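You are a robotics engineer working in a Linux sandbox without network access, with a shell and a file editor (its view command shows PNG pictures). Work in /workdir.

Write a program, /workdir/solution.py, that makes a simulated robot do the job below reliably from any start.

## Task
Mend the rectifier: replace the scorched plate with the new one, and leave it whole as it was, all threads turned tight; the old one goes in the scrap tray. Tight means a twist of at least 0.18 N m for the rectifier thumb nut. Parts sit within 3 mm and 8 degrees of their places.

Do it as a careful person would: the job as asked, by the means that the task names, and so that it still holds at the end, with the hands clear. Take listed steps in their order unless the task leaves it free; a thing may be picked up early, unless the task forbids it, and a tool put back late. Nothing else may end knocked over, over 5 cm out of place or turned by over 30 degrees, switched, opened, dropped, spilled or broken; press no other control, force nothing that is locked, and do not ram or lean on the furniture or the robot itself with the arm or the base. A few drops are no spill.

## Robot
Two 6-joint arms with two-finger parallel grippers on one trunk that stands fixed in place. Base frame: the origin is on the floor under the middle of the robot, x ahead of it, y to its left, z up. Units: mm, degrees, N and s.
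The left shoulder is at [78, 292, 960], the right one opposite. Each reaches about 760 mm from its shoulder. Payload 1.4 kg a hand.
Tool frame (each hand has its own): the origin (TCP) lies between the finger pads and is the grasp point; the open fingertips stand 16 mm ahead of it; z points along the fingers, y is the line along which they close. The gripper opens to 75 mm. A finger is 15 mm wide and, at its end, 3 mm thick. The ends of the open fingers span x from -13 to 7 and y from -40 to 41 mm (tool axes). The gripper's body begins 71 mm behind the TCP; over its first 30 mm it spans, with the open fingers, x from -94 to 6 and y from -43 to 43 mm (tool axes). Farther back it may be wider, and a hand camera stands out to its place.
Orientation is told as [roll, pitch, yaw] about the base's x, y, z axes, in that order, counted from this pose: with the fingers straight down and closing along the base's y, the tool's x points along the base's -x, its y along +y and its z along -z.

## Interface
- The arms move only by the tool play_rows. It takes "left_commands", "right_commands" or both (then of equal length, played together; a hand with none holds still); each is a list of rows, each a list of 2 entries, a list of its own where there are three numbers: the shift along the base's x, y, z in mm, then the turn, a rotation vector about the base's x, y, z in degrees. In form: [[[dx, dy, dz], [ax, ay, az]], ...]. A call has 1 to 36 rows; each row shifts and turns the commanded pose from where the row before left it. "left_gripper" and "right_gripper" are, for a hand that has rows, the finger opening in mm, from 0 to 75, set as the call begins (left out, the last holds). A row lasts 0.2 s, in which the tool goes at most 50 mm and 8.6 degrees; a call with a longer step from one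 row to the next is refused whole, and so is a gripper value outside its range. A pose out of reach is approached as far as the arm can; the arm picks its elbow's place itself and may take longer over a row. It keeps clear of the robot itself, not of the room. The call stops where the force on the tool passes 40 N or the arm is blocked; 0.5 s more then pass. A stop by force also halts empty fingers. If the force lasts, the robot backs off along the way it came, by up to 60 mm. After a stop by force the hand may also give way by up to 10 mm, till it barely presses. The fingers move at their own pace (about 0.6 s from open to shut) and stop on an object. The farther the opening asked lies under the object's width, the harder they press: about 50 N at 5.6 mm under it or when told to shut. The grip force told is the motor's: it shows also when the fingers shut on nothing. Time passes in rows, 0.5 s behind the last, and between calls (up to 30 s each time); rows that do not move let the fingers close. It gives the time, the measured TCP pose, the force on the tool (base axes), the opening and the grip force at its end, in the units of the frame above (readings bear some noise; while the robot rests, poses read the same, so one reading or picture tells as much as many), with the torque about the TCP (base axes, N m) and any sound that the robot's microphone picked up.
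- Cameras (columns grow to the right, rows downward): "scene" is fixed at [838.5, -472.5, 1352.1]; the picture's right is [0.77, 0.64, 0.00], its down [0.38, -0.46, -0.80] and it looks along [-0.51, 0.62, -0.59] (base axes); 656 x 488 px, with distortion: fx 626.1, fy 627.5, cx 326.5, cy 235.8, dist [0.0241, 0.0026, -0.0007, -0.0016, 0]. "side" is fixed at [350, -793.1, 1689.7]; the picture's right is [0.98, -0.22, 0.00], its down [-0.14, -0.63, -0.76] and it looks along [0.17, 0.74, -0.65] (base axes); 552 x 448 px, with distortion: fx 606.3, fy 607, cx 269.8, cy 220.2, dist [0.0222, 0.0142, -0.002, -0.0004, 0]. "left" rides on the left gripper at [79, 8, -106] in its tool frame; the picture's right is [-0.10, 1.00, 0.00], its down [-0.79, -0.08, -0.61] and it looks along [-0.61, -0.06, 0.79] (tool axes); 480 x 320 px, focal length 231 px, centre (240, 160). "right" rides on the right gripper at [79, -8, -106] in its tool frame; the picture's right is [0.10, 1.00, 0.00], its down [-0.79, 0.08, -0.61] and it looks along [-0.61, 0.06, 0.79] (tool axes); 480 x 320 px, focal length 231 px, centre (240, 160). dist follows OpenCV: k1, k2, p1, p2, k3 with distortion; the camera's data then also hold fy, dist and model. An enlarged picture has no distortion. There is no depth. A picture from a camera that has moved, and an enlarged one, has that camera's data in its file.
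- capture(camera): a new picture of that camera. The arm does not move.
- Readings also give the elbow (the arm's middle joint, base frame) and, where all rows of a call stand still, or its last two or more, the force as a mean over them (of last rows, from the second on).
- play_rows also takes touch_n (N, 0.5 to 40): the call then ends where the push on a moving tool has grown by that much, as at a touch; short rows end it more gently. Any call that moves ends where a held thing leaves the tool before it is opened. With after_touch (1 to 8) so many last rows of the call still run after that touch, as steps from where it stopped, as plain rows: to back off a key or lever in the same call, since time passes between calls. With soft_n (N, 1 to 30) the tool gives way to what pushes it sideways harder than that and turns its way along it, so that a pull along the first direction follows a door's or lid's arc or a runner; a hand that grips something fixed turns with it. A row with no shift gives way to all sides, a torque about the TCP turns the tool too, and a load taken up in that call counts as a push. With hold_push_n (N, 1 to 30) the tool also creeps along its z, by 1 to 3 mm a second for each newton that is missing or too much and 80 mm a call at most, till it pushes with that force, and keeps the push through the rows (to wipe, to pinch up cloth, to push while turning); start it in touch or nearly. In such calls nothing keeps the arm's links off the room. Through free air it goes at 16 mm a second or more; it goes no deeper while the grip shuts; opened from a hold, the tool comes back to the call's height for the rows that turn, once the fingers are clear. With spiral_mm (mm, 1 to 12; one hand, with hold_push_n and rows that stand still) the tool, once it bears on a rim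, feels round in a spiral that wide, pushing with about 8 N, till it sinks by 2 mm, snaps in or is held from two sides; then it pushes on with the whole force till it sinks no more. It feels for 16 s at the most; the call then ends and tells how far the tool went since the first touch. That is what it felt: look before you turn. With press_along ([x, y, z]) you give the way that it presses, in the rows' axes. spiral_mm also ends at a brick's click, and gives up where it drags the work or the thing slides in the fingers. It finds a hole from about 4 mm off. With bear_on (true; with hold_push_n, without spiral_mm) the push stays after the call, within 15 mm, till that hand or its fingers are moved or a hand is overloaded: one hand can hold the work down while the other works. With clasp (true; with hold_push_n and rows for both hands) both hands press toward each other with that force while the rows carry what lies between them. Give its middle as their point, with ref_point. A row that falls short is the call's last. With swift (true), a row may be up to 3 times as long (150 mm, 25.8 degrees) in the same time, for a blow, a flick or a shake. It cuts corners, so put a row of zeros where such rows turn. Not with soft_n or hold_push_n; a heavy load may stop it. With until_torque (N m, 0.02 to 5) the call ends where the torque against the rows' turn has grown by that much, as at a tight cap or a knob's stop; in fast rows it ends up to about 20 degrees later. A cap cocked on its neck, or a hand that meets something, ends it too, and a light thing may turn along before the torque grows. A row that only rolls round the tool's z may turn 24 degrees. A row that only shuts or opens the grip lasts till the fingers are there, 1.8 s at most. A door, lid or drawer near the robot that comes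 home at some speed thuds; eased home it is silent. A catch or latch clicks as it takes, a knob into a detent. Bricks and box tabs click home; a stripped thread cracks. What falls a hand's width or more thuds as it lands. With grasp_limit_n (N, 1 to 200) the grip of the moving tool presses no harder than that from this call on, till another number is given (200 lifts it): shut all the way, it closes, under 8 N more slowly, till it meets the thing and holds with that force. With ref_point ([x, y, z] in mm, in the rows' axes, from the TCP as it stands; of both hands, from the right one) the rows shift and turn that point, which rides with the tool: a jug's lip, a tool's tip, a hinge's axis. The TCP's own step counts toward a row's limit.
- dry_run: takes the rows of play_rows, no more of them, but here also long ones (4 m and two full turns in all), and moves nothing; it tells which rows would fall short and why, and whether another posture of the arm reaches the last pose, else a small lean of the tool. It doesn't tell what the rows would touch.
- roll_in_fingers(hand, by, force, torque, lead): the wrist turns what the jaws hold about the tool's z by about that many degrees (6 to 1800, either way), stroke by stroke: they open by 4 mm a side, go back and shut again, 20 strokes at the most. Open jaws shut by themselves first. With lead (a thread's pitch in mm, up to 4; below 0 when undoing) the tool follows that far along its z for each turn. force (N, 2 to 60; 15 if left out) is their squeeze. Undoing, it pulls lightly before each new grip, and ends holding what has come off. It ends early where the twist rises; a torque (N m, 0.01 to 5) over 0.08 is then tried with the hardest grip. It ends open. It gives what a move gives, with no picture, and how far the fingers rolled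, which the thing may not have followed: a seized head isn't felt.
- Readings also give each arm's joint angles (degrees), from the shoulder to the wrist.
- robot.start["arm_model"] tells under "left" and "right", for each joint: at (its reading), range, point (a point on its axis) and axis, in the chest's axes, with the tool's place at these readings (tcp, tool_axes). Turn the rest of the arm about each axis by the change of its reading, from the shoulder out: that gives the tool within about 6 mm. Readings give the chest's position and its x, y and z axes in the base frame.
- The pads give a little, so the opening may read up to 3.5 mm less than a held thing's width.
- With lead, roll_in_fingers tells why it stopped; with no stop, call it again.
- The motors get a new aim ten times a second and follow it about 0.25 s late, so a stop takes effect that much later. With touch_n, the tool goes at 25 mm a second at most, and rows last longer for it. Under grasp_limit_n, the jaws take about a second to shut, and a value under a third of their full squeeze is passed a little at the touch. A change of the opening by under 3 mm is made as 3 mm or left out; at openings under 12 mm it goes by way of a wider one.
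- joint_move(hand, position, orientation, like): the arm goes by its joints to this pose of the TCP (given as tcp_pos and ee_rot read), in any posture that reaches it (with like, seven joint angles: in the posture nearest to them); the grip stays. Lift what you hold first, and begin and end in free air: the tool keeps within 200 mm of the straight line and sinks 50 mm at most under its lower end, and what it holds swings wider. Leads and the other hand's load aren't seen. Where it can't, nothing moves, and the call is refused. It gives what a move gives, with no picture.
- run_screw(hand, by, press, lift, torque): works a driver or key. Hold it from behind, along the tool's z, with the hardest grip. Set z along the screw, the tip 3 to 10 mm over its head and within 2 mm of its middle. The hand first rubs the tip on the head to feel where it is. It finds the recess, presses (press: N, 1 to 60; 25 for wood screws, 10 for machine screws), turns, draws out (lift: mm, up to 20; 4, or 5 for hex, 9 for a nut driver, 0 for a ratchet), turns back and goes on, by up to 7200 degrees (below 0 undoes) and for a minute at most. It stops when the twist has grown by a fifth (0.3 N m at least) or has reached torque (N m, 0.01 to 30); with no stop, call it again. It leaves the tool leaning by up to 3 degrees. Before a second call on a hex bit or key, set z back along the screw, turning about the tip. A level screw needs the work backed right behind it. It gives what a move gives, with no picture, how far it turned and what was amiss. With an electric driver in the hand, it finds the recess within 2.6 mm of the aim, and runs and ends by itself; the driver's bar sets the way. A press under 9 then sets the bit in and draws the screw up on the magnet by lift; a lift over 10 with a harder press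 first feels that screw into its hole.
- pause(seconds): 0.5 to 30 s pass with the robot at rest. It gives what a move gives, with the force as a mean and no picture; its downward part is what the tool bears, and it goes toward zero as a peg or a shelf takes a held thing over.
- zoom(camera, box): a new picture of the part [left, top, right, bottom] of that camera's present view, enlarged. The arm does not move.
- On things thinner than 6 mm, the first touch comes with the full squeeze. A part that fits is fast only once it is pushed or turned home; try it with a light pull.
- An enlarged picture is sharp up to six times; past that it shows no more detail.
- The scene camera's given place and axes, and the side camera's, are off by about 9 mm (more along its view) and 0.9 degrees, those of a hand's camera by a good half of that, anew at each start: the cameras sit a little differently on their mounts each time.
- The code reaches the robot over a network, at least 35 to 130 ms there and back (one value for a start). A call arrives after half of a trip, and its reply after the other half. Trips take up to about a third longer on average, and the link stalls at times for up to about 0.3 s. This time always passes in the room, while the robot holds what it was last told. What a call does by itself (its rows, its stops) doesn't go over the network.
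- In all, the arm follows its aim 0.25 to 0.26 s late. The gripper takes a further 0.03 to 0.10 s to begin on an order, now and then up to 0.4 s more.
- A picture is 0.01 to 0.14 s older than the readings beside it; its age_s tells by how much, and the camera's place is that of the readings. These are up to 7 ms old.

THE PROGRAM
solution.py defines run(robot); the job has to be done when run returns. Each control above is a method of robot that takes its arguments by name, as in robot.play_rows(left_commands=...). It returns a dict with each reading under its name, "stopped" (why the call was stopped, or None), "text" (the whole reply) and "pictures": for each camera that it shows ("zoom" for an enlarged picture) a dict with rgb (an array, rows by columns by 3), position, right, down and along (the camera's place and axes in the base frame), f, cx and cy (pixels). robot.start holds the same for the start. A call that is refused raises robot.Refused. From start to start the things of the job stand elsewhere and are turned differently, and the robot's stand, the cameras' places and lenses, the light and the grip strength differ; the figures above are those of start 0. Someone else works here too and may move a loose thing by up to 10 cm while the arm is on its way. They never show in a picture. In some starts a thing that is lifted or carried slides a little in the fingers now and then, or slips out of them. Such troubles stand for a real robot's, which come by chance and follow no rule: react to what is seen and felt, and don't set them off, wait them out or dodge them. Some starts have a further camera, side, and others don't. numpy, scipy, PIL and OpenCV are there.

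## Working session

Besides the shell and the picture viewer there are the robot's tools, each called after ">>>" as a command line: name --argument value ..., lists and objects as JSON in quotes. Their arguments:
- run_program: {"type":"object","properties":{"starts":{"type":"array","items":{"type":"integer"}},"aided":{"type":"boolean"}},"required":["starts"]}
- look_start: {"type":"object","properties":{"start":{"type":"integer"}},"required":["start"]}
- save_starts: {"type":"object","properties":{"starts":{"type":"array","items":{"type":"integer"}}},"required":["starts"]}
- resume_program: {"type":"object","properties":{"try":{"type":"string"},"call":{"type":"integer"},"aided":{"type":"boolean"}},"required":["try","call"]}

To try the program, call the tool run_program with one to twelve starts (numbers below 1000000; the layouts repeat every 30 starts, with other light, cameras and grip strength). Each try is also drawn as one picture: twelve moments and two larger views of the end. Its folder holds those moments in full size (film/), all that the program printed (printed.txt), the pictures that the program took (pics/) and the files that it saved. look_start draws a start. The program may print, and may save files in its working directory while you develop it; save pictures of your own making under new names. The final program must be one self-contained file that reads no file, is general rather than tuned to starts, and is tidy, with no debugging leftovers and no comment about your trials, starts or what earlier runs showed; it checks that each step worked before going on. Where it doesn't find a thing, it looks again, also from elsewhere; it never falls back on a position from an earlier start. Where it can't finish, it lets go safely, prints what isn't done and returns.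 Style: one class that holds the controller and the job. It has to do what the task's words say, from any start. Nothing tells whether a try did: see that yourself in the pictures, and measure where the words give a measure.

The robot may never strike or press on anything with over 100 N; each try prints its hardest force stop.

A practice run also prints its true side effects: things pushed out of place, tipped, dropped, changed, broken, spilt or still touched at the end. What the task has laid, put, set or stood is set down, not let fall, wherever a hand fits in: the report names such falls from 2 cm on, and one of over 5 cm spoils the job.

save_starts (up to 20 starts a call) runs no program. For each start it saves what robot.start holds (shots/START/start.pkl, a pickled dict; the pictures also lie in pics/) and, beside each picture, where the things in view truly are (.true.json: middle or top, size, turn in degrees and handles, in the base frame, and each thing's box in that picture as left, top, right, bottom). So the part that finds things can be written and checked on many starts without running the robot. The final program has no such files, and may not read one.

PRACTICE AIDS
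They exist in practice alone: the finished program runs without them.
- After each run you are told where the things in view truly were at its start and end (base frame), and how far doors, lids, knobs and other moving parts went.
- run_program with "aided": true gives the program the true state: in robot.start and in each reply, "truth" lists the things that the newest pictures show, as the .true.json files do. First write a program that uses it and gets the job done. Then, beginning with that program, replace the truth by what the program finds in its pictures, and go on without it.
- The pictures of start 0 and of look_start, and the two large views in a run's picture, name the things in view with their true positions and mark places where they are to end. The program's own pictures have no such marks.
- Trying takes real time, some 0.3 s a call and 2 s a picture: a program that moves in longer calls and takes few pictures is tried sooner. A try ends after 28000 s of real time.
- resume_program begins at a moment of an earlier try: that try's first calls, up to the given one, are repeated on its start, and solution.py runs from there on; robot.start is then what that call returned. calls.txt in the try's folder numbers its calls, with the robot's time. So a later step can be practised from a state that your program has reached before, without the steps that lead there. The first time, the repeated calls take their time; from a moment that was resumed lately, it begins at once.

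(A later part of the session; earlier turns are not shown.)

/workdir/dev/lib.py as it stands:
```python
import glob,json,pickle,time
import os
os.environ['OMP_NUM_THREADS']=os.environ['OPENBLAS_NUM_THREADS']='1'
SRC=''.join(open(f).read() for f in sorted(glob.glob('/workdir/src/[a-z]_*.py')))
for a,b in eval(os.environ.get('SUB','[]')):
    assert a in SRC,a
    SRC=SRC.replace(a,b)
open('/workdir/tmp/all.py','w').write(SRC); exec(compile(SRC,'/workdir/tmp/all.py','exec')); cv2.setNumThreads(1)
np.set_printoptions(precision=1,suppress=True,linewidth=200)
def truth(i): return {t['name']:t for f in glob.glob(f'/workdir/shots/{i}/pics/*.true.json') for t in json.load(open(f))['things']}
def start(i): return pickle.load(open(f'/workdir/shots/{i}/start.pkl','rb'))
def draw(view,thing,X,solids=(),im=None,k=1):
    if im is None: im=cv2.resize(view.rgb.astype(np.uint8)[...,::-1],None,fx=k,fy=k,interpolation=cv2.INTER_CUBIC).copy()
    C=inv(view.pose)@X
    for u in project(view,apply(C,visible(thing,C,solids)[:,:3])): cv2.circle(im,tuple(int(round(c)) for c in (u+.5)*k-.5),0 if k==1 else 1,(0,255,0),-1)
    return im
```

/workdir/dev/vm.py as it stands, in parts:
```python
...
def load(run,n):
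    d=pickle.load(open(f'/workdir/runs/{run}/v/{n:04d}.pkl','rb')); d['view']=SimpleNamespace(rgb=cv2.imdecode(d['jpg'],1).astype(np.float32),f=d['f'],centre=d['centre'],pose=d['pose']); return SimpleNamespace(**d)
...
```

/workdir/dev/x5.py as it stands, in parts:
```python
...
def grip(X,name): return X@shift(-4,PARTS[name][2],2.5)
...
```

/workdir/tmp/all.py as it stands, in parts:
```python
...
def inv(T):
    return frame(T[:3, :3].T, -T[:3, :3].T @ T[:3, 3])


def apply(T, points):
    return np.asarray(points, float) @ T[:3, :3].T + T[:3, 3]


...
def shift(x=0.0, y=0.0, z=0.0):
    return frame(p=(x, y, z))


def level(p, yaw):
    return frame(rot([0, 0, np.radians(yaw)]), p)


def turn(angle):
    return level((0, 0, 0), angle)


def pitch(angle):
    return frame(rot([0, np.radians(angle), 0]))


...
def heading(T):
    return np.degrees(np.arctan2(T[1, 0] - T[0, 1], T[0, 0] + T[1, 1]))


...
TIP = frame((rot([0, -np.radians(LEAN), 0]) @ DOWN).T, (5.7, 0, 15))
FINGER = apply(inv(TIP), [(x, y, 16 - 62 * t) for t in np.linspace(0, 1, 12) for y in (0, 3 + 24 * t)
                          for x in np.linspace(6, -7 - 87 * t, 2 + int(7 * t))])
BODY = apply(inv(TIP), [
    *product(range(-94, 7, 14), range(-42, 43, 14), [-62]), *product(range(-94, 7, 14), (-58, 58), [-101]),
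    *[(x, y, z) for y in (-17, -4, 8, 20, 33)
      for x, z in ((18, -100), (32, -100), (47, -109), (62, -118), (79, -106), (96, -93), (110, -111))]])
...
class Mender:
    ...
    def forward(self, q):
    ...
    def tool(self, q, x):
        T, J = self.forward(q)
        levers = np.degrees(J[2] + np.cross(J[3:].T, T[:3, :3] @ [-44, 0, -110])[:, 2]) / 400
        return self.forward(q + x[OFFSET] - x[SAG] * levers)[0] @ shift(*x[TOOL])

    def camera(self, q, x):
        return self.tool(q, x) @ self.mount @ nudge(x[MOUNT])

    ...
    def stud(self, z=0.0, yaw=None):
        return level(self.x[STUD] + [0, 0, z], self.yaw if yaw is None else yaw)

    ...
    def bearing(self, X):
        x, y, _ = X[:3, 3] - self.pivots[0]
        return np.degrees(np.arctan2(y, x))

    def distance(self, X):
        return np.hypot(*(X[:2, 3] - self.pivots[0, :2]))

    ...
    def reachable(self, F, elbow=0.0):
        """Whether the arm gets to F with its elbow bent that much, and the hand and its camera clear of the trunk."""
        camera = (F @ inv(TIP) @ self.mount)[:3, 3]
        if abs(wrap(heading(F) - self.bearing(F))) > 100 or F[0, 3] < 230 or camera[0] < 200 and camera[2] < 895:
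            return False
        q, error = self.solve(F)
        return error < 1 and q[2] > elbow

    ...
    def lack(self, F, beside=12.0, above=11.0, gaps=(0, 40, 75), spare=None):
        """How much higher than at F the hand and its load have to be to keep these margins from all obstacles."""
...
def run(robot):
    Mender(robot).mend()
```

View /workdir/runs/031_start117/film.png

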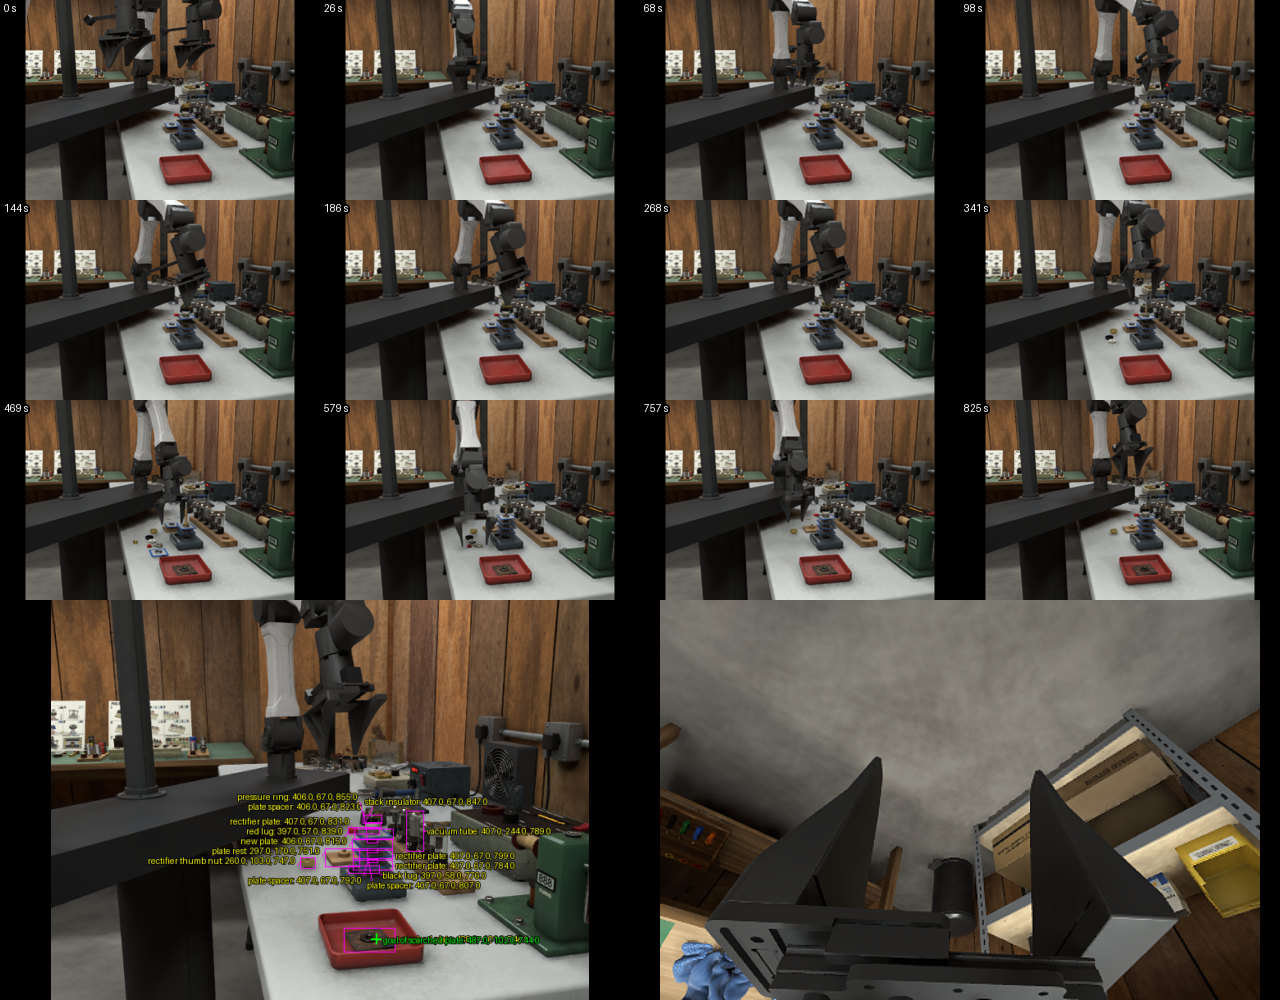

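```bash
cd /workdir && awk '($1>=44 && $1<=56) || ($1>=126 && $1<=200)' runs/031_start98/plays.txt | cut -c1-150; grep -v 'bench ' runs/031_start98/printed.txt | awk '$1>=160 && $1<=192' | cut -c1-170 | grep -v 'stack \['; grep -l joint_move runs/*/calls.txt
```

```text
44 10 [ 17.6  50.9  46.7  64.1  81.7 -28.3] [-0.06 -0.89  0.75 -0.97  0.25  0.26] [1.5 2.  4.6] 44.1 [-1.2, -1.1, 0.1]
46 8 [ 16.7  58.1  33.8  77.   73.8 -58.2] [-0.08 -1.15  1.33 -0.97  0.19  0.24] [0.2 1.4 4.1] 44.1 [-1.7, 0.0, -0.4]
48 7 [ 16.8  57.5  42.5  70.4  73.8 -58.4] [ 0.03  0.28  0.88 -0.4   0.22  0.02] [-2.3 -0.7 -6.5] 44.1 [-0.9, -0.1, -1.1]
49 8 [ 16.8  57.4  42.5  70.5  73.7 -58.5] [ 0.04  0.21  0.87 -0.35  0.13 -0.08] [-2.1 -1.  -5.8] 44.1 [-2.2, 1.5, -1.1]
50 8 [ 16.8  56.6  41.3  71.   73.4 -58.5] [-0.01 -0.6  -0.32  0.19 -0.15 -0.05] [1.4 0.3 6.7] 44.1 [1.1, -0.5, -0.6]
51 8 [ 16.8  56.7  41.8  71.   73.7 -58.4] [ 0.02 -0.53  0.14  0.15  0.12  0.04] [-0.5 -0.   3.8] 44.1 [-1.0, 0.7, 0.3]
52 8 [ 16.7  56.7  41.8  70.6  73.6 -58.5] [-0.04 -0.48  0.2  -0.21  0.06 -0.08] [0.6 1.  3.3] 44.1 [-0.8, 0.2, -0.1]
53 8 [ 16.8  57.2  41.5  71.1  73.5 -58.4] [ 0.01 -0.01 -0.14  0.26 -0.04  0.04] [-0.4 -0.5  0.6] 44.1 [-0.3, 0.6, 0.9]
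54 16 [ 20.3  55.5  44.7  67.5 106.   45.7] [-0.08 -0.75  1.26 -0.97  0.03 -1.05] [-1.   1.1  0.8] 24.7 [-4.4, 2.0, -0.4]
55 12 [ 16.8  56.7  42.4  70.2  73.7 -58. ] [ 0.04 -0.55  0.85 -0.68  0.14  0.42] [0.2 0.  1. ] 43.7 [-3.7, 0.7, -0.3]
56 16 [ 20.3  55.3  44.9  67.4 105.8  45.7] [-0.07 -0.97  1.52 -1.17 -0.17 -1.06] [-0.5  0.4  1.5] 24.3 [-1.3, 1.3, -0.7]
126 6 [ 20.4  56.5  40.2  72.6 104.7  46.5] [ 0.11 -0.52  1.68 -0.06 -1.18 -0.25] [-3.3 -6.5 -3.7] 24.7 [-2.3, 0.8, -2.3]
127 6 [ 20.4  57.6  34.5  75.7 105.6  45.9] [ 0.11 -0.33  0.61 -0.42 -0.19 -0.24] [ 0.5 -1.4  0.1] 24.7 [0.0, -0.2, 0.0]
128 28 [ 27.6  42.9  97.5  22.3  84.6 -18.7] [-0.24 -0.06  0.02  1.1   0.08  0.34] [-5.2  0.3 -0.3] 24.7 [0.0, 0.6, 2.3]
129 1 [ 27.5  42.9  97.5  21.6  84.6 -18.7] [-0.28 -0.07  0.03  0.43  0.05  0.35] [-2.4  1.4  0.1] 47.9 [0.4, -0.4, 0.6]
130 5 [ 27.5  40.5  96.8  24.8  84.7 -18.7] [-0.01  0.35  0.32 -0.58  0.08 -0.01] [-0.8  0.1 -3.6] 47.9 [-0.7, 0.5, -0.4]
132 18 [18.7 49.6 50.1 60.9 91.2  0.1] [-0.07 -0.56  0.9  -0.62 -0.5  -0.64] [-0.1 -0.5  0.7] 50.9 [-3.3, 1.5, -0.5]
134 5 [18.8 49.3 57.6 54.7 88.2 -8.7] [-0.08  0.55  0.35 -0.15 -0.05 -0.02] [-1.9 -0.6 -6.4] 50.9 [0.7, 0.0, -0.4]
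136 4 [18.8 49.3 60.2 51.8 88.2 -8.7] [-0.12  0.15  0.5  -0.2  -0.07 -0.05] [-2.  -0.3 -3.7] 50.9 [-0.9, 0.3, -0.2]
137 8 [18.9 49.1 60.8 51.4 88.3 -8.7] [-0.02 -0.02  1.1  -0.63  0.02 -0.08] [-2.2 -1.2 -5. ] 50.9 [-2.9, 0.4, -1.4]
138 8 [18.9 49.1 59.2 52.3 88.2 -8.6] [-0.03 -0.02 -0.56  0.27 -0.1   0.03] [1.3 0.8 2.8] 50.9 [-0.8, 1.0, -0.2]
139 8 [19.  49.2 60.1 51.8 88.2 -8.7] [ 0.07  0.    0.38 -0.2  -0.09 -0.05] [-0.3 -1.2 -1.8] 50.9 [-2.8, 1.5, -1.3]
140 8 [18.9 49.1 59.1 52.2 88.2 -8.7] [-0.04 -0.05 -0.61  0.19 -0.08 -0.04] [1.7 1.4 3.4] 50.9 [1.9, -0.6, -0.2]
141 8 [18.9 49.1 59.1 52.4 88.2 -8.7] [-0.05 -0.03 -0.58  0.4  -0.07 -0.05] [0.7 0.9 2.9] 50.9 [0.5, -0.6, 0.5]
142 8 [19.  49.2 59.6 52.2 88.3 -8.6] [ 0.03  0.04 -0.11  0.2   0.03  0.07] [-0.3 -0.4  0. ] 50.9 [-3.3, 0.5, -1.4]
143 1 [19.  49.1 59.7 51.9 88.4 -8.6] [ 0.03 -0.04  0.01 -0.11  0.12  0.04] [0.4 0.4 0.4] 25.1 [-0.5, 0.5, 0.2]
144 10 [18.9 49.3 51.5 60.3 88.4 -8.6] [-0.02  0.16  0.06 -0.08  0.1  -0.03] [-0.4  0.4 -1.6] 25.1 [0.7, 1.2, -0.3]
145 20 [ 25.6  37.4 108.4  17.9  80.6 -30.4] [-0.12  0.06 -0.1   0.53 -0.01  0.46] [-2.1 -0.6 -0.4] 25.1 [0.5, 0.3, 0.4]
146 1 [ 25.6  37.4 108.4  17.9  80.6 -30.4] [-0.15  0.05 -0.1   0.54 -0.    0.46] [-2.1 -0.4 -0.3] 50.2 [0.1, 0.0, 0.6]
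147 5 [ 25.5  34.7 107.2  21.8  80.7 -30.4] [-0.03  0.35 -0.21 -0.16  0.08  0.03] [ 0.7  0.9 -1.4] 50.2 [0.1, -1.0, -1.0]
149 17 [18.8 48.6 51.3 60.2 87.8 -9.3] [-0.1  -0.37  0.02 -0.43 -0.42 -0.55] [1.8 1.4 3.4] 46.0 [-4.6, 1.6, -0.3]
151 6 [18.9 48.8 58.8 53.4 88.3 -8.7] [ 0.06 -0.09 -0.07  0.27  0.04  0.  ] [-0.4 -0.7  0.9] 46.0 [-1.2, 0.2, -0.4]
153 5 [18.9 49.4 60.9 50.5 88.3 -8.7] [-0.    0.06 -0.29  0.15  0.   -0.06] [0.5 0.5 0.8] 46.0 [0.2, -1.9, 0.0]
154 1 [18.9 49.4 60.9 50.4 88.3 -8.6] [ 0.02  0.05 -0.26  0.09  0.   -0.01] [0.7 0.3 0.8] 22.0 [0.7, -0.5, 0.1]
155 11 [18.8 49.6 50.8 60.6 88.2 -8.7] [-0.1   0.41 -0.44  0.13 -0.09 -0.06] [ 0.3  1.  -1.3] 22.0 [0.5, 0.2, 0.1]
156 21 [ 28.7  50.9  82.5  29.3  81.7 -27.2] [-0.1  -0.   -0.25  0.24  0.05  0.52] [0.1 0.8 1. ] 21.7 [0.1, 0.2, 0.8]
157 1 [ 28.7  50.9  82.5  29.3  81.7 -27.2] [-0.13 -0.01 -0.25  0.24  0.06  0.51] [0. 1. 1.] 46.0 [0.2, 1.0, 0.5]
158 5 [ 28.6  48.9  81.6  32.4  81.6 -27.2] [-0.12  0.45  0.18 -0.37 -0.07  0.01] [-1.3  0.2 -4.2] 46.0 [0.5, -0.4, -0.5]
160 16 [ 18.8  48.1  51.8  63.7  78.9 -36.9] [-0.25 -0.7   0.52 -0.52  0.23  0.31] [-0.9  2.7  3.6] 70.7 [-0.6, 0.0, 0.3]
162 18 [ 23.2  68.6  21.3  80.6 110.8  50.6] [-0.13  1.07 -3.7   1.48  0.01 -0.55] [2.7 3.4 7.1] 70.7 [-2.1, 0.7, 0.5]
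164 6 [ 23.2  71.2  20.5  80.8 110.8  51. ] [-0.08  2.03 -4.52  2.22  0.05 -0.13] [1.4 1.9 2.1] 70.7 [-2.5, 1.1, -0.8]
165 8 [ 23.1  71.6  20.1  81.8 110.9  51.4] [-0.09  2.31 -4.91  2.19  0.13  0.03] [2.1 2.7 1.3] 70.7 [-0.5, 0.3, 0.0]
166 1 [ 23.2  71.4  20.9  81.3 110.8  51.4] [-0.    2.1  -4.11  1.69  0.04  0.03] [ 2.6  1.7 -0.4] 47.9 [-2.0, 0.5, 0.7]
167 12 [ 22.   64.   23.8  81.1 106.7  50.6] [ 0.11  0.84 -1.19  0.1  -0.04 -0.02] [ 2.7  0.4 -1.9] 47.9 [-1.8, -0.5, -0.2]
168 27 [ 20.7  32.6 116.4  15.7  78.1 -35.1] [-0.45 -0.09 -1.17  1.96 -1.19  0.1 ] [ 0.9 -0.5  3.9] 47.9 [-1.0, -0.1, -0.9]
169 1 [ 20.7  32.6 116.4  15.7  78.2 -35.1] [-0.43 -0.1  -1.18  1.96 -1.13  0.14] [ 0.9 -0.4  4. ] 71.1 [-0.8, -0.7, -0.6]
170 5 [ 20.1  29.4 113.8  21.6  77.1 -35.1] [-0.56  0.19 -1.57  1.47 -1.08 -0.03] [3.5 2.6 4.4] 71.1 [1.5, -1.4, -0.2]
172 17 [ 17.4  53.6  41.   69.8  76.9 -38.4] [-0.45  2.08 -5.42  3.23 -1.47  0.03] [4.  2.1 7.3] 71.1 [1.3, -1.1, 1.0]
174 7 [ 17.4  53.3  53.2  58.8  76.9 -38.4] [-0.29  1.8  -4.19  3.16 -1.46  0.06] [ 3.1 -0.3  3.7] 71.1 [-2.2, 0.7, -0.8]
176 6 [ 17.4  53.3  55.3  55.9  76.9 -38.4] [-0.31  1.13 -4.17  2.93 -1.5  -0.02] [5.4 1.5 9.5] 71.1 [2.1, -0.7, 1.0]
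177 8 [ 17.4  53.3  55.8  55.7  77.  -38.5] [-0.39  1.13 -3.67  2.73 -1.4  -0.1 ] [3.5 1.5 7.1] 71.1 [-1.5, 0.3, -1.1]
178 8 [ 17.6  52.8  58.6  53.1  77.9 -38.3] [-0.15  0.61 -0.86  0.15 -0.51  0.1 ] [ 2.   1.1 -1. ] 71.1 [-1.2, -0.1, -1.2]
179 8 [ 17.6  52.2  58.2  53.4  78.5 -38.3] [-0.11  0.04 -1.26  0.44  0.11  0.09] [2.6 3.6 5.6] 71.1 [-1.1, -0.3, -0.8]
180 8 [ 17.8  52.2  57.6  53.8  78.3 -38.4] [ 0.03  0.06 -1.85  0.83 -0.08  0.02] [4.7 2.8 8.2] 71.1 [-0.6, 0.5, 0.8]
181 8 [ 17.6  52.2  58.1  53.5  78.2 -38.5] [-0.13  0.06 -1.36  0.52 -0.2  -0.11] [3.2 3.1 6. ] 71.1 [-2.8, 1.1, -0.7]
182 8 [ 17.7  52.3  57.3  53.8  78.3 -38.4] [-0.09  0.13 -2.14  0.84 -0.1  -0.02] [5.1 4.4 9.1] 71.1 [0.5, -0.2, 1.0]
183 8 [ 17.8  52.2  58.2  53.5  78.4 -38.3] [ 0.04  0.09 -1.24  0.52  0.01  0.06] [3.2 1.9 5.1] 71.1 [-0.4, -0.5, -0.2]
184 8 [ 17.8  52.2  58.2  53.4  78.4 -38.2] [ 0.06  0.08 -1.26  0.46 -0.01  0.21] [3.6 1.8 5.3] 71.1 [-1.0, 0.1, 0.4]
185 8 [ 17.7  52.3  57.3  54.   78.4 -38.4] [-0.02  0.11 -2.17  1.03 -0.    0.01] [4.7 3.7 9.2] 71.1 [-2.1, 0.5, -0.5]
186 8 [ 17.8  52.3  56.8  54.3  78.5 -38.3] [ 0.01  0.11 -2.64  1.37  0.11  0.07] [ 5.3  4.2 11.4] 71.1 [-0.2, -0.2, 0.4]
187 8 [ 17.8  52.2  57.5  53.6  78.5 -38.3] [ 0.06  0.04 -1.95  0.65  0.1   0.09] [5.5 3.8 9. ] 71.1 [-2.3, 0.3, -0.6]
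188 8 [ 17.8  52.2  57.3  53.7  78.3 -38.3] [ 0.05  0.02 -2.15  0.75 -0.07  0.1 ] [ 6.3  3.8 10.1] 71.1 [1.4, -1.1, 0.0]
189 8 [ 17.5  54.6  38.1  71.9  77.5 -38.3] [-0.25  2.6  -6.29  3.71 -0.87  0.1 ] [3.9 2.2 6.5] 71.1 [-1.9, 1.4, -1.1]
191 6 [ 17.5  54.5  39.6  70.9  77.4 -38.3] [-0.28  2.73 -6.35  4.07 -0.98  0.09] [3.1 1.5 5.7] 71.1 [0.8, -1.1, 1.0]
193 7 [ 17.5  54.1  52.9  58.9  77.4 -38.3] [-0.25  2.57 -4.45  3.23 -0.98  0.09] [ 2.   0.2 -1.7] 71.1 [0.6, -0.2, -0.1]
195 5 [ 17.5  54.   55.2  56.1  77.4 -38.3] [-0.27  1.78 -4.14  3.13 -0.99  0.08] [2.7 1.  3.5] 71.1 [0.7, -0.1, 0.0]
196 8 [ 17.4  54.   55.3  55.9  77.1 -38.2] [-0.39  1.78 -4.03  2.93 -1.29  0.17] [2.8 1.2 3.1] 71.1 [0.5, -0.5, 0.0]
197 8 [ 17.7  52.   57.5  53.7  78.  -38.3] [-0.09 -0.18 -1.85  0.68 -0.4   0.06] [ 5.6  3.5 10.4] 71.1 [2.7, -0.5, 0.1]
198 8 [ 17.7  52.2  57.   54.   78.3 -38.4] [-0.04  0.04 -2.35  0.98 -0.12 -0.02] [ 5.9  4.3 10.8] 71.1 [1.2, -0.9, 0.4]
199 8 [ 17.7  52.3  57.7  53.6  78.3 -38.3] [-0.03  0.08 -1.66  0.59 -0.12  0.05] [4.5 3.1 7.2] 71.1 [-2.9, 0.3, -0.3]
200 8 [ 17.7  52.2  57.5  53.9  78.3 -38.3] [-0.08 -0.01 -1.87  0.89 -0.09  0.03] [4.1 3.5 8.9] 71.1 [1.2, -0.6, 0.2]
 161  377.0       < see_on_stud view red lug -> S[ 0.   0.  99.9]y89 
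 165  389.0       < settle S[13.6 -4.3 97.5]y89 (1.6,2.0,1.3) -> None tip S[12.1 -3.5 97.5]y89 gap 70.7 F [-0.5, 0.3, 0.0] T 0.02
 166  390.5       < grasp red lug S[ 0.1 -0.  97.1]y89 G[ -4.  -13.5   2. ]y0p0 -> None tip S[12.5 -4.5 95.8]y88 gap 47.9 F [-2.0, 0.5, 0.7] T 0.0
 167  393.7       < lift_off  -> None tip S[ 15.6  -4.5 146. ]y88 gap 47.9 F [-1.8, -0.5, -0.2] T 0.01
 167  393.7     park red lug
 167  393.7       < parking_pose [..] -> S[-105.6 -101.     2. ]y-0 
 169  400.8       < release  -> None tip S[-104.7 -101.4    6. ]y0 gap 71.1 F [-0.8, -0.7, -0.6] T 0.03
 171  402.4   bring plate park
 171  402.4     take_off plate
 173  407.1       < see_on_stud view plate -> S[ 0.  0. 88.]y0 
 188  440.1       XX settle S[-4.  -0.  89.3]y0 (1.6,2.0,1.3) RuntimeError('the hand does not come to rest at its place') tip S[ 2.3  3.7 99.4]y0 gap 71.1 F [1.4, -1.1, 0
 188  440.1     XX take_off plate RuntimeError('the hand does not come to rest at its place') tip S[ 2.3  3.7 99.4]y0 gap 71.1 F [1.4, -1.1, 0.0] T -0.02
 188  440.1   XX bring plate park RuntimeError('the hand does not come to rest at its place') tip S[ 2.3  3.7 99.4]y0 gap 71.1 F [1.4, -1.1, 0.0] T -0.02
 188  440.1 XX take_apart  RuntimeError('the hand does not come to rest at its place') tip S[ 2.3  3.7 99.4]y0 gap 71.1 F [1.4, -1.1, 0.0] T -0.02
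 188  440.1 recover 
 188  440.1   let_go 
 190  442.3   < see_on_stud view plate -> S[ 0.   0.  88.2]y-0 
 190  442.3 take_apart 
 190  442.3   bring plate park
 190  442.3     take_off plate
 192  446.2       < see_on_stud view plate -> S[ 0.  0. 88.]y0 
runs/017_start12/calls.txt
```

```bash
cd /workdir && grep -c joint_move runs/017_start12/calls.txt; grep -n -B8 -A12 'joint_move' runs/017_start12/solution.py | cut -c1-220 | head -60; head -c 2500 runs/017_start12/printed.txt
```

```text
7
453-def job(m,spy):
454-    m.clear_right_arm(); c=spy.true('scorched plate')['centre']; m.x[STUD]=[c[0],c[1],740]; m.yaw=-45.
455-    m.glide(m.stud(160)@shift(-30))
456-    piv=np.r_[m.pivots[0][:2],0]; side=level(piv,-14)@shift(*-piv)
457-    m.glide(side@m.stud(160)@shift(-30)); F=side@m.stud(140)@shift(-4); m.glide(F); q=m.aim.copy()
458-    lead=FRICTION*np.sign(RUN_UP)
459-    def sync():
460-        T=m.forward(q)[0]; t=m.reply['clock']
461:        m.take(spy.joint_move(hand='left',position=list(T[:3,3]),orientation=list(Rotation.from_matrix(T[:3,:3]@DOWN).as_euler('xyz',degrees=True)))); m.command=q.copy()
462-        print('sync',m.reply['clock']-t,m.q-q)
463-    def trial(name,rows,n=8,each=False):
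464-        sync(); print(name)
465-        for k in range(n):
466-            if each and k: sync()
467-            t=m.reply['clock']; m.play(rows)
468-            with np.printoptions(precision=2): print('   ',m.q-q,twist(inv(F)@m.tip())[:3],round(m.reply['clock']-t,2))
469-    pat=[q+RUN_UP+lead]*3+[q-lead+RUN_UP*t for t in (.65,.3,0,0)]
470-    trial('plain',pat+[q]); print(m.reply['text'][:1200].replace('\n','|'))
471-    trial('tail',pat+[q]*3)
472-    trial('synced',pat+[q],5,True)
sync 0.7000000000000011 [-0.1 -0.2  0.  -0.  -0.  -0. ]
plain
    [ 0.02 -0.15  0.19  0.26 -0.02  0.17] [-1.61 -0.86  0.15] 2.2
    [-0.   -0.17  0.56  0.13  0.01  0.19] [-2.6  -0.81 -1.43] 2.2
    [ 0.02 -0.38  1.15 -0.47  0.07  0.07] [-2.1  -0.53 -2.18] 2.1
    [ 0.04 -0.35  1.   -0.52  0.09  0.15] [-1.29 -0.53 -1.61] 2.2
    [ 0.05 -0.37  0.99 -0.33  0.08  0.25] [-1.99 -0.93 -1.57] 2.2
    [ 0.15 -0.25  0.31  0.09  0.18  0.28] [-1.07 -1.35  0.61] 2.2
    [ 0.09 -0.27 -0.44  0.03  0.18  0.06] [1.98 0.19 4.52] 2.1
    [-0.04 -0.16  0.19  0.06 -0.    0.26] [-0.88 -0.06  0.41] 2.2
clock: 29.2|left_tcp_pos: [434.1, -67.6, 903.3]|left_ee_rot: [0.2, -21.0, -58.8]|left_contact_force: [-1.5, 0.6, -0.2]|left_wrist_torque: [-0.01, -0.02, 0.0]|left_finger_gap: 75.0|left_gripper_force: 0.1|left_joint angles: [44.0, 52.5, 0.0, 46.0, 61.1, 84.9, -13.8]|left_elbow: [224.9, 139.9, 1121.0]|right_tcp_pos: [248.6, -526.0, 986.6]|right_ee_rot: [0.2, -0.2, -84.2]|right_contact_force: [-0.5, 0.5, -0.8]|right_wrist_torque: [-0.02, 0.02, 0.02]|right_finger_gap: 75.0|right_gripper_force: 0.1|right_joint angles: [-54.4, 12.8, 0.0, 88.7, 78.2, 90.0, 29.7]|right_elbow: [106.1, -363.9, 1217.0]|left joints allow a turn about the tool's z of: [100.0, -130.0]|chest position: [0.0, 0.1, 959.9]|chest axes: [[1.0, 0.0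, 0.0], [0.0, 1.0, 0.0], [0.0, 0.0, 1.0]]
sync 0.8000000000000007 [-0.  -0.2  0.2  0.1 -0.   0.3]
tail
    [ 0.03 -0.09 -0.22  0.38  0.07  0.25] [-0.64 -0.42  1.64] 2.5
    [ 0.11 -0.11  1.27 -0.32  0.18  0.25] [-3.44 -1.56 -5.23] 2.6
    [ 0.16 -0.3   0.17  0.17  0.26  0.26] [-0.89 -1.09  1.64] 2.6
    [ 0.14 -0.49  0.88 -0.31  0.27  0.25] [-1.44 -0.98  0.02] 2.6
    [ 0.06 -0.48  0.22 -0.17  0.18  0.14] [0.45 0.01 3.17] 2.6
    [ 0.1  -0.26  0.68 -0.14  0.    0.29] [-1.5  -1.56 -1.  ] 2.5
    [ 0.03 -0.49  0.79 -0.1   0.17  0.34] [-2.12 -0.63  0.33] 2.6
    [ 0.03 -0.14 -0.22  0.04 -0.02  0.36] [ 0.95 -0.46  2.29] 2.6
sync 0.7999999999999972 [ 0.  -0.1 -0.2  0.  -0.   0.4]
synced
    [ 0.07 -0.08 -0.23  0.16  0.08  0.27] [ 0.39 -0.5   1.73] 2.1
sync 0.7999999999999972 [ 0.  -0.1 -0.2  0.2  0.1  0.2]
    [ 0.02 -0.16 -0.52  0.27  0.07  0.26] [1.07 0.08 3.88] 2.4
sync 0.6999999999999957 [ 0.  -0.2 -0.5  0.3  0.1  0.3]
    [ 0.07 -0.38  0.07 -0.04  0.11  0.27] [ 0.46 -0.45  3.02] 2.2
sync 0.7999999999999972 [ 0.1 -0.4 -0.  -0.   0.1  0.2]
    [-0.05 -0.37  1.   -0.31 -0.11  0.05] [-2.18 -0.55 -1.59] 2.2
sync 0.7999999999999972 [-0.1 -0.4  1.  -0.3 -0.1  0. ]
    [-0.03 -0.37  
```

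```bash
cd /workdir && cat > tmp/c107.py <<'E'
import sys; sys.path.insert(0,'/workdir/dev')
from lib import *
def ck(run,n):
    d=pickle.load(open(f'/workdir/runs/{run}/ck{n}.pkl','rb')); i=int(run.split('start')[1]); st=d.pop('start'); 
    m=Mender(SimpleNamespace(start=st,Refused=KeyError)); m.__dict__.update(d); return m
if __name__=='__main__':
    m=ck('031_start107',332); p=m.nut; print(p.place[:3,3],(inv(m.stud())@p.place)[:3,3],(inv(m.stud())@m.tray.place)[:3,3],heading(m.tray.place),m.bearing(p.place),m.distance(p.place))
    for tilt in (0,12,-10,25,36):
        print(tilt,[(a,int(m.lack(F,2,-1,[p.width+11],p)),int(m.reachable(F)),int(m.reachable(shift(z=22)@F))) for a in range(-75,46,15) for F in [p.place@turn(a)@p.grip@pitch(tilt)]])
    m=ck('031_start117',332); q=np.array([41.9,16.,139.3,10.1,89.8,-1.3]); print((m.forward(q)[0]@m.mount)[:3,3],m.camera(q,m.x)[:3,3],(m.tool(q,m.x)@TIP)[:3,3],m.x)
    print(m.robot.start['chest position'])
E
python tmp/c107.py
```

```text
[ 455.3 -191.8  739.2] [ 219.5 -144.3    0.4] [142.5 -59.8  -1.3] -65.21073514578534 -51.1998413565394 630.8807302186967
0 [(-75, -51, 0, 0), (-60, -51, 0, 0), (-45, -60, 0, 0), (-30, -60, 0, 0), (-15, -51, 0, 0), (0, -70, 0, 0), (15, -37, 0, 0), (30, -32, 0, 0), (45, -32, 0, 0)]
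12 [(-75, -75, 0, 0), (-60, -76, 0, 0), (-45, -76, 0, 0), (-30, -75, 0, 0), (-15, -75, 0, 0), (0, -76, 0, 0), (15, -76, 0, 0), (30, -76, 0, 0), (45, -40, 0, 0)]
-10 [(-75, -18, 0, 0), (-60, -37, 0, 0), (-45, -38, 0, 0), (-30, -37, 0, 0), (-15, -37, 0, 0), (0, -33, 0, 0), (15, -23, 0, 0), (30, -23, 0, 0), (45, -35, 0, 0)]
25 [(-75, -68, 0, 0), (-60, -68, 0, 0), (-45, -68, 0, 0), (-30, -68, 0, 0), (-15, -68, 0, 0), (0, -68, 0, 0), (15, -68, 0, 0), (30, -68, 0, 0), (45, -68, 0, 0)]
36 [(-75, -47, 0, 0), (-60, -47, 0, 0), (-45, -47, 0, 0), (-30, -47, 0, 0), (-15, -47, 0, 0), (0, -47, 0, 0), (15, -47, 0, 0), (30, -47, 0, 0), (45, -47, 0, 0)]
[188.2 198.4 855. ] [195.3 192.9 847.3] [273.  107.7 759.6] [ -0.9  -3.9  -2.9   0.   -0.   -0.    0.   -0.3  -0.   -4.6  -0.6  -0.7   0.    0.1  -0.    1.7   2.4  -0.    0.1   0.    0.3 425.9  64.9 738.6]
[-0.1, -0.0, 960.1]
```

```bash
cd /workdir && head -c 3000 runs/030_start77/printed.txt; grep -n -A28 '^def hook' runs/030_start77/solution.py | cut -c1-220
```

```text
   0    0.0 clear_right_arm 
  47    7.2 745 -45 -50:269b 0:259b 50:259b 100:259b 150:259b 200:259b 250:269b 300:259b 350:250b
  92    7.2 745 0 -50:306b 0:306b 50:306b 100:306b 150:306b 200:306b 250:306b 300:306b 350:306b
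 134    7.2 745 -90 -50:222b 0:222b 50:222b 100:222b 150:222b 200:222b 250:222b 300:222b 350:353k
 178    7.2 745 40 -50:400o 0:278b 50:278b 100:278b 150:278b 200:278b 250:278b 300:278b 350:278b
 223    7.2 800 -45 -50:222b 0:222b 50:222b 100:222b 150:222b 200:222b 250:222b 300:222b 350:222b
 268    7.2 800 0 -50:184b 0:184b 50:184b 100:184b 150:184b 200:212b 250:231b 300:241b 350:231b
 310    7.2 800 -90 -50:222b 0:222b 50:222b 100:222b 150:222b 200:222b 250:222b 300:222b 350:353k
 347    7.2 800 40 -50:334o 0:241k 50:212k 100:212b 150:212b 200:212b 250:212b 300:212b 350:212b
 347    7.2 END
1397:def hook(m):
1398-    def mend():
1399-        m.clear_right_arm(); m.x[STUD]=[450,100,740]
1400-        m.travel(level([400,100,900],-30),left_gripper=72)
1401-        for z in (745,800):
1402-          for yaw in (-45,0,-90,40):
1403-            out=[]
1404-            for y in range(-50,351,50):
1405-                lo,hi=100,400
1406-                for _ in range(5):
1407-                    x=(lo+hi)/2; F=level([x,y,z],yaw); ok=m.reachable(F)
1408-                    if ok:
1409-                        A=m.forward(m.command)[0]; q=m.solve(F)[0]; B=m.forward(q)[0]; d=B[:3,3]-A[:3,3]; e=np.array([410-A[0,3],d[1],0])
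1410-                        r=m.robot.dry_run(left_commands=[[list(e),list(np.degrees(rotvec(B[:3,:3]@A[:3,:3].T)))],[[0,0,d[2]],[0,0,0]],[[d[0]-e[0],0,0],[0,0,0]]])
1411-                        ok='every row' in r['text']
1412-                        if not ok: why='b' if 'body' in r['text'] else 'o'
1413-                    else: why='k'
1414-                    if ok: hi=x
1415-                    else: lo=x
1416-                out.append(f'{y}:{hi:.0f}{why}')
1417-            P(z,yaw,*out)
1418-    m.mend=mend
```

```bash
cd /workdir && grep -B9 -A3 -m1 'XX grasp' runs/031_start102/printed.txt | cut -c1-200; cat > tmp/rch.py <<'E'
import sys; sys.path.insert(0,'/workdir/dev'); sys.path.insert(0,'/workdir/tmp')
from c107 import *
m=ck('031_start107',332); m.stack=[]; m.rest=None
for tilt in (36,25,12,0,-10,-18,-25,-30,-35):
    r=[]
    for el in (0,30,36):
        d=max(d for d in range(400,760,4) if m.reachable(level(m.pivots[0]*[1,1,0]+[0,0,764],-50)@shift(d)@pitch(tilt),el)); r.append(d)
    print(tilt,r,apply(pitch(tilt),BODY)[:,2].min().round(),apply(pitch(tilt),FINGER)[:,2].min().round(1))
E
python tmp/rch.py; for r in runs/031_*; do echo $r $(grep -c 'XX settle' $r/printed.txt) $(grep -h 'load ' $r/printed.txt | awk '{print $NF}' | sort | head -2); done
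```

```text
 274  579.9       < release  -> None tip S[-4.3 -0.1 90. ]y-0 gap 71.8 F [1.0, -0.5, -0.2] T -0.01
 276  581.5       stack [513.2  37.9 738.2] d [-0.1 -0.5 -0. ] fix [ 0.1  0.3 -0.2] yaw -44.4 (-1, 0, 1) q=0.94
 276  581.5       < see_on_stud view plate -> S[ 0.  0. 88.]y0 
 276  581.5   bring red lug put_on
 276  581.5     pick_up red lug
 276  581.5       < way_to_grip red lug -> (S[-145.9  -72.6    0.4]y0,G[ -4.  -13.5   2. ]y0p0,71) 
 278  589.1       bench red lug 20 True S[-145.9  -72.6    0.4]y0 -> S[-145.6  -74.3    0.5]y-0 q=0.82
 280  593.7       < settle S[-149.4  -87.8    7.2]y-0 (1.6,2.0,2.0) -> None tip S[-148.3  -88.2    5.8]y-0 gap 71.8 F [-0.1, 0.0, -0.9] T 0.0
 283  598.2       < release  -> None tip S[-153.9  -88.3    1.6]y-0 gap 70.6 F [-1.0, 0.5, -0.8] T 0.03
 283  598.2       XX grasp red lug S[-145.3  -74.3    0.2]y-0 G[ -4.  -13.5   2. ]y0p0 RuntimeError('the fingers missed the red lug') tip S[-153.9  -88.3    1.6]y-0 gap 70.6 F [-1.0, 0.5, -0.8] T 0.03
 283  598.2     XX pick_up red lug RuntimeError('the fingers missed the red lug') tip S[-153.9  -88.3    1.6]y-0 gap 70.6 F [-1.0, 0.5, -0.8] T 0.03
 283  598.2   XX bring red lug put_on RuntimeError('the fingers missed the red lug') tip S[-153.9  -88.3    1.6]y-0 gap 70.6 F [-1.0, 0.5, -0.8] T 0.03
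 283  598.2 XX put_together  RuntimeError('the fingers missed the red lug') tip S[-153.9  -88.3    1.6]y-0 gap 70.6 F [-1.0, 0.5, -0.8] T 0.03
36 [408, 408, 404] 47.0 -4.5
25 [460, 456, 448] 68.0 -2.1
12 [516, 512, 508] 76.0 -1.0
0 [572, 564, 560] 71.0 -1.0
-10 [616, 612, 608] 48.0 -1.0
-18 [648, 644, 640] 30.0 -1.0
-25 [680, 672, 668] 13.0 -0.9
-30 [696, 692, 688] 0.0 -0.9
-35 [712, 708, 704] -13.0 -0.8
runs/031_start100 0 q=0.66 q=0.74
runs/031_start102 0 q=0.66 q=0.72
runs/031_start106 0 q=0.73 q=0.74
runs/031_start107 0 q=0.69 q=0.77
runs/031_start111 0 q=0.72 q=0.73
runs/031_start117 1 q=0.66 q=0.76
runs/031_start90 0 q=0.75 q=0.75
runs/031_start92 0 q=0.67 q=0.72
runs/031_start93 0 q=0.71 q=0.75
runs/031_start94 0 q=0.71 q=0.72
runs/031_start98 6
runs/031_start99 0 q=0.67 q=0.73
```

```bash
cd /workdir && for r in runs/031_* runs/027_start6[1-9]; do echo $r $(grep -h ' twist ' $r/printed.txt | awk '{printf "%d ", $4*100}' | tail -c 150); done
```

```text
runs/031_start100 2 2 1 5 5 4 5 1 0 0 2 3 0 -2 4 6 0 3 7 5 4 2 6 0 3 5 3 6 5 4 5 5 3 4 6 3 2 8 2 2 1 4 3 2 0 4 8 19 30 31 34 34
runs/031_start102 8 5 3 6 5 6 6 2 5 8 6 5 5 -2 7 6 2 6 1 1 5 5 3 9 6 2 0 1 5 -2 2 2 2 1 6 4 9 7 5 5 7 15 19 21 33 31 40
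runs/031_start106 1 4 5 7 7 4 6 6 4 3 5 5 6 2 4 -2 -1 1 -1 -2 2 6 5 5 4 5 4 2 3 1 5 1 5 4 6 5 2 0 2 3 4 5 7 6 0 6 11 28 28 28 40
runs/031_start107
runs/031_start111 4 4 7 2 5 5 1 5 0 1 0 1 5 4 5 5 3 3 5 4 3 1 -1 5 3 3 5 4 3 2 2 7 0 5 3 2 1 6 4 5 6 17 26 28 32 44
runs/031_start117
runs/031_start90 8 6 3 2 6 4 5 5 5 1 7 -3 5 1 2 7 7 6 6 6 4 5 6 8 0 3 2 2 4 1 9 4 6 6 10 6 20 25 24 27 41
runs/031_start92 3 3 1 2 7 4 2 6 6 3 10 3 5 -1 7 5 1 6 4 4 0 5 8 11 4 8 5 5 1 4 6 -2 3 2 0 10 7 7 6 10 24 24 21 37 39
runs/031_start93 3 5 8 5 7 0 5 3 8 7 5 7 2 4 4 4 3 -2 5 -2 1 4 4 7 2 4 2 3 6 7 8 5 5 0 5 2 5 1 2 1 3 5 5 5 3 7 8 24 24 16 18 18 33 37
runs/031_start94 3 4 4 3 6 2 7 4 2 3 4 7 6 4 1 -2 5 1 3 5 6 8 4 6 3 5 5 4 3 7 6 5 6 6 4 6 5 4 1 3 7 1 -1 3 5 10 -1 6 4 4 6 5 6 6 3 7 6 8 7 13 17 16 15 21 19 26 32 40
runs/031_start98
runs/031_start99 9 6 6 1 5 1 5 8 -2 1 4 4 2 3 7 3 7 1 0 5 1 3 4 4 2 1 5 6 2 2 5 5 3 2 2 1 2 6 -1 2 2 7 5 3 4 7 12 33 30 38
runs/027_start61 5 2 4 3 4 0 7 5 1 3 7 2 4 6 7 0 0 1 4 0 4 2 4 5 -3 2 3 5 5 6 9 7 4 7 8 6 9 2 4 9 19 31 27 36 35
runs/027_start64 5 3 2 4 3 16 12 15 23 25 28 41 7 3 0 7 2 2 4 4 5 3 3 6 1 0 2 8 5 8 6 4 0 8 3 5 4 2 9 7 1 2 6 5 0 -1 7 5 3 -2 5 -1 2 3 3 4 6 4 6 15 21 15 28 32 37 56
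runs/027_start66 1 4 8 3 0 4 5 3 1 3 5 2 4 7 2 2 2 -2 4 6 1 5 6 2 2 3 3 0 5 3 5 6 2 7 2 0 1 6 1 7 -1 -5 -1 -1 4 6 17 23 17 28 31 38
runs/027_start67 7 7 4 4 4 7 6 9 7 5 -1 2 2 4 -2 3 2 -2 3 7 21 30 38 -6 -1 -3 3 0 7 8 4 4 0 0 1 3 2 7 5 7 6 -1 2 2 0 4 4 6 3 7 1 0 5 0 3 -1 4 2 5 2 5 4 9 31 24 36 35
runs/027_start68 3 6 3 9 2 6 5 -1 0 2 0 0 7 5 7 2 1 10 5 -2 5 2 4 8 7 2 1 3 0 3 9 5 7 4 6 5 6 1 0 7 21 23 26 34 41
runs/027_start69 0 6 4 3 3 3 2 6 4 4 1 6 6 4 6 7 7 4 3 7 7 2 4 4 1 3 -1 8 0 9 3 4 3 7 1 4 1 5 6 8 2 6 6 5 8 8 15 23 24 28 34 45
```

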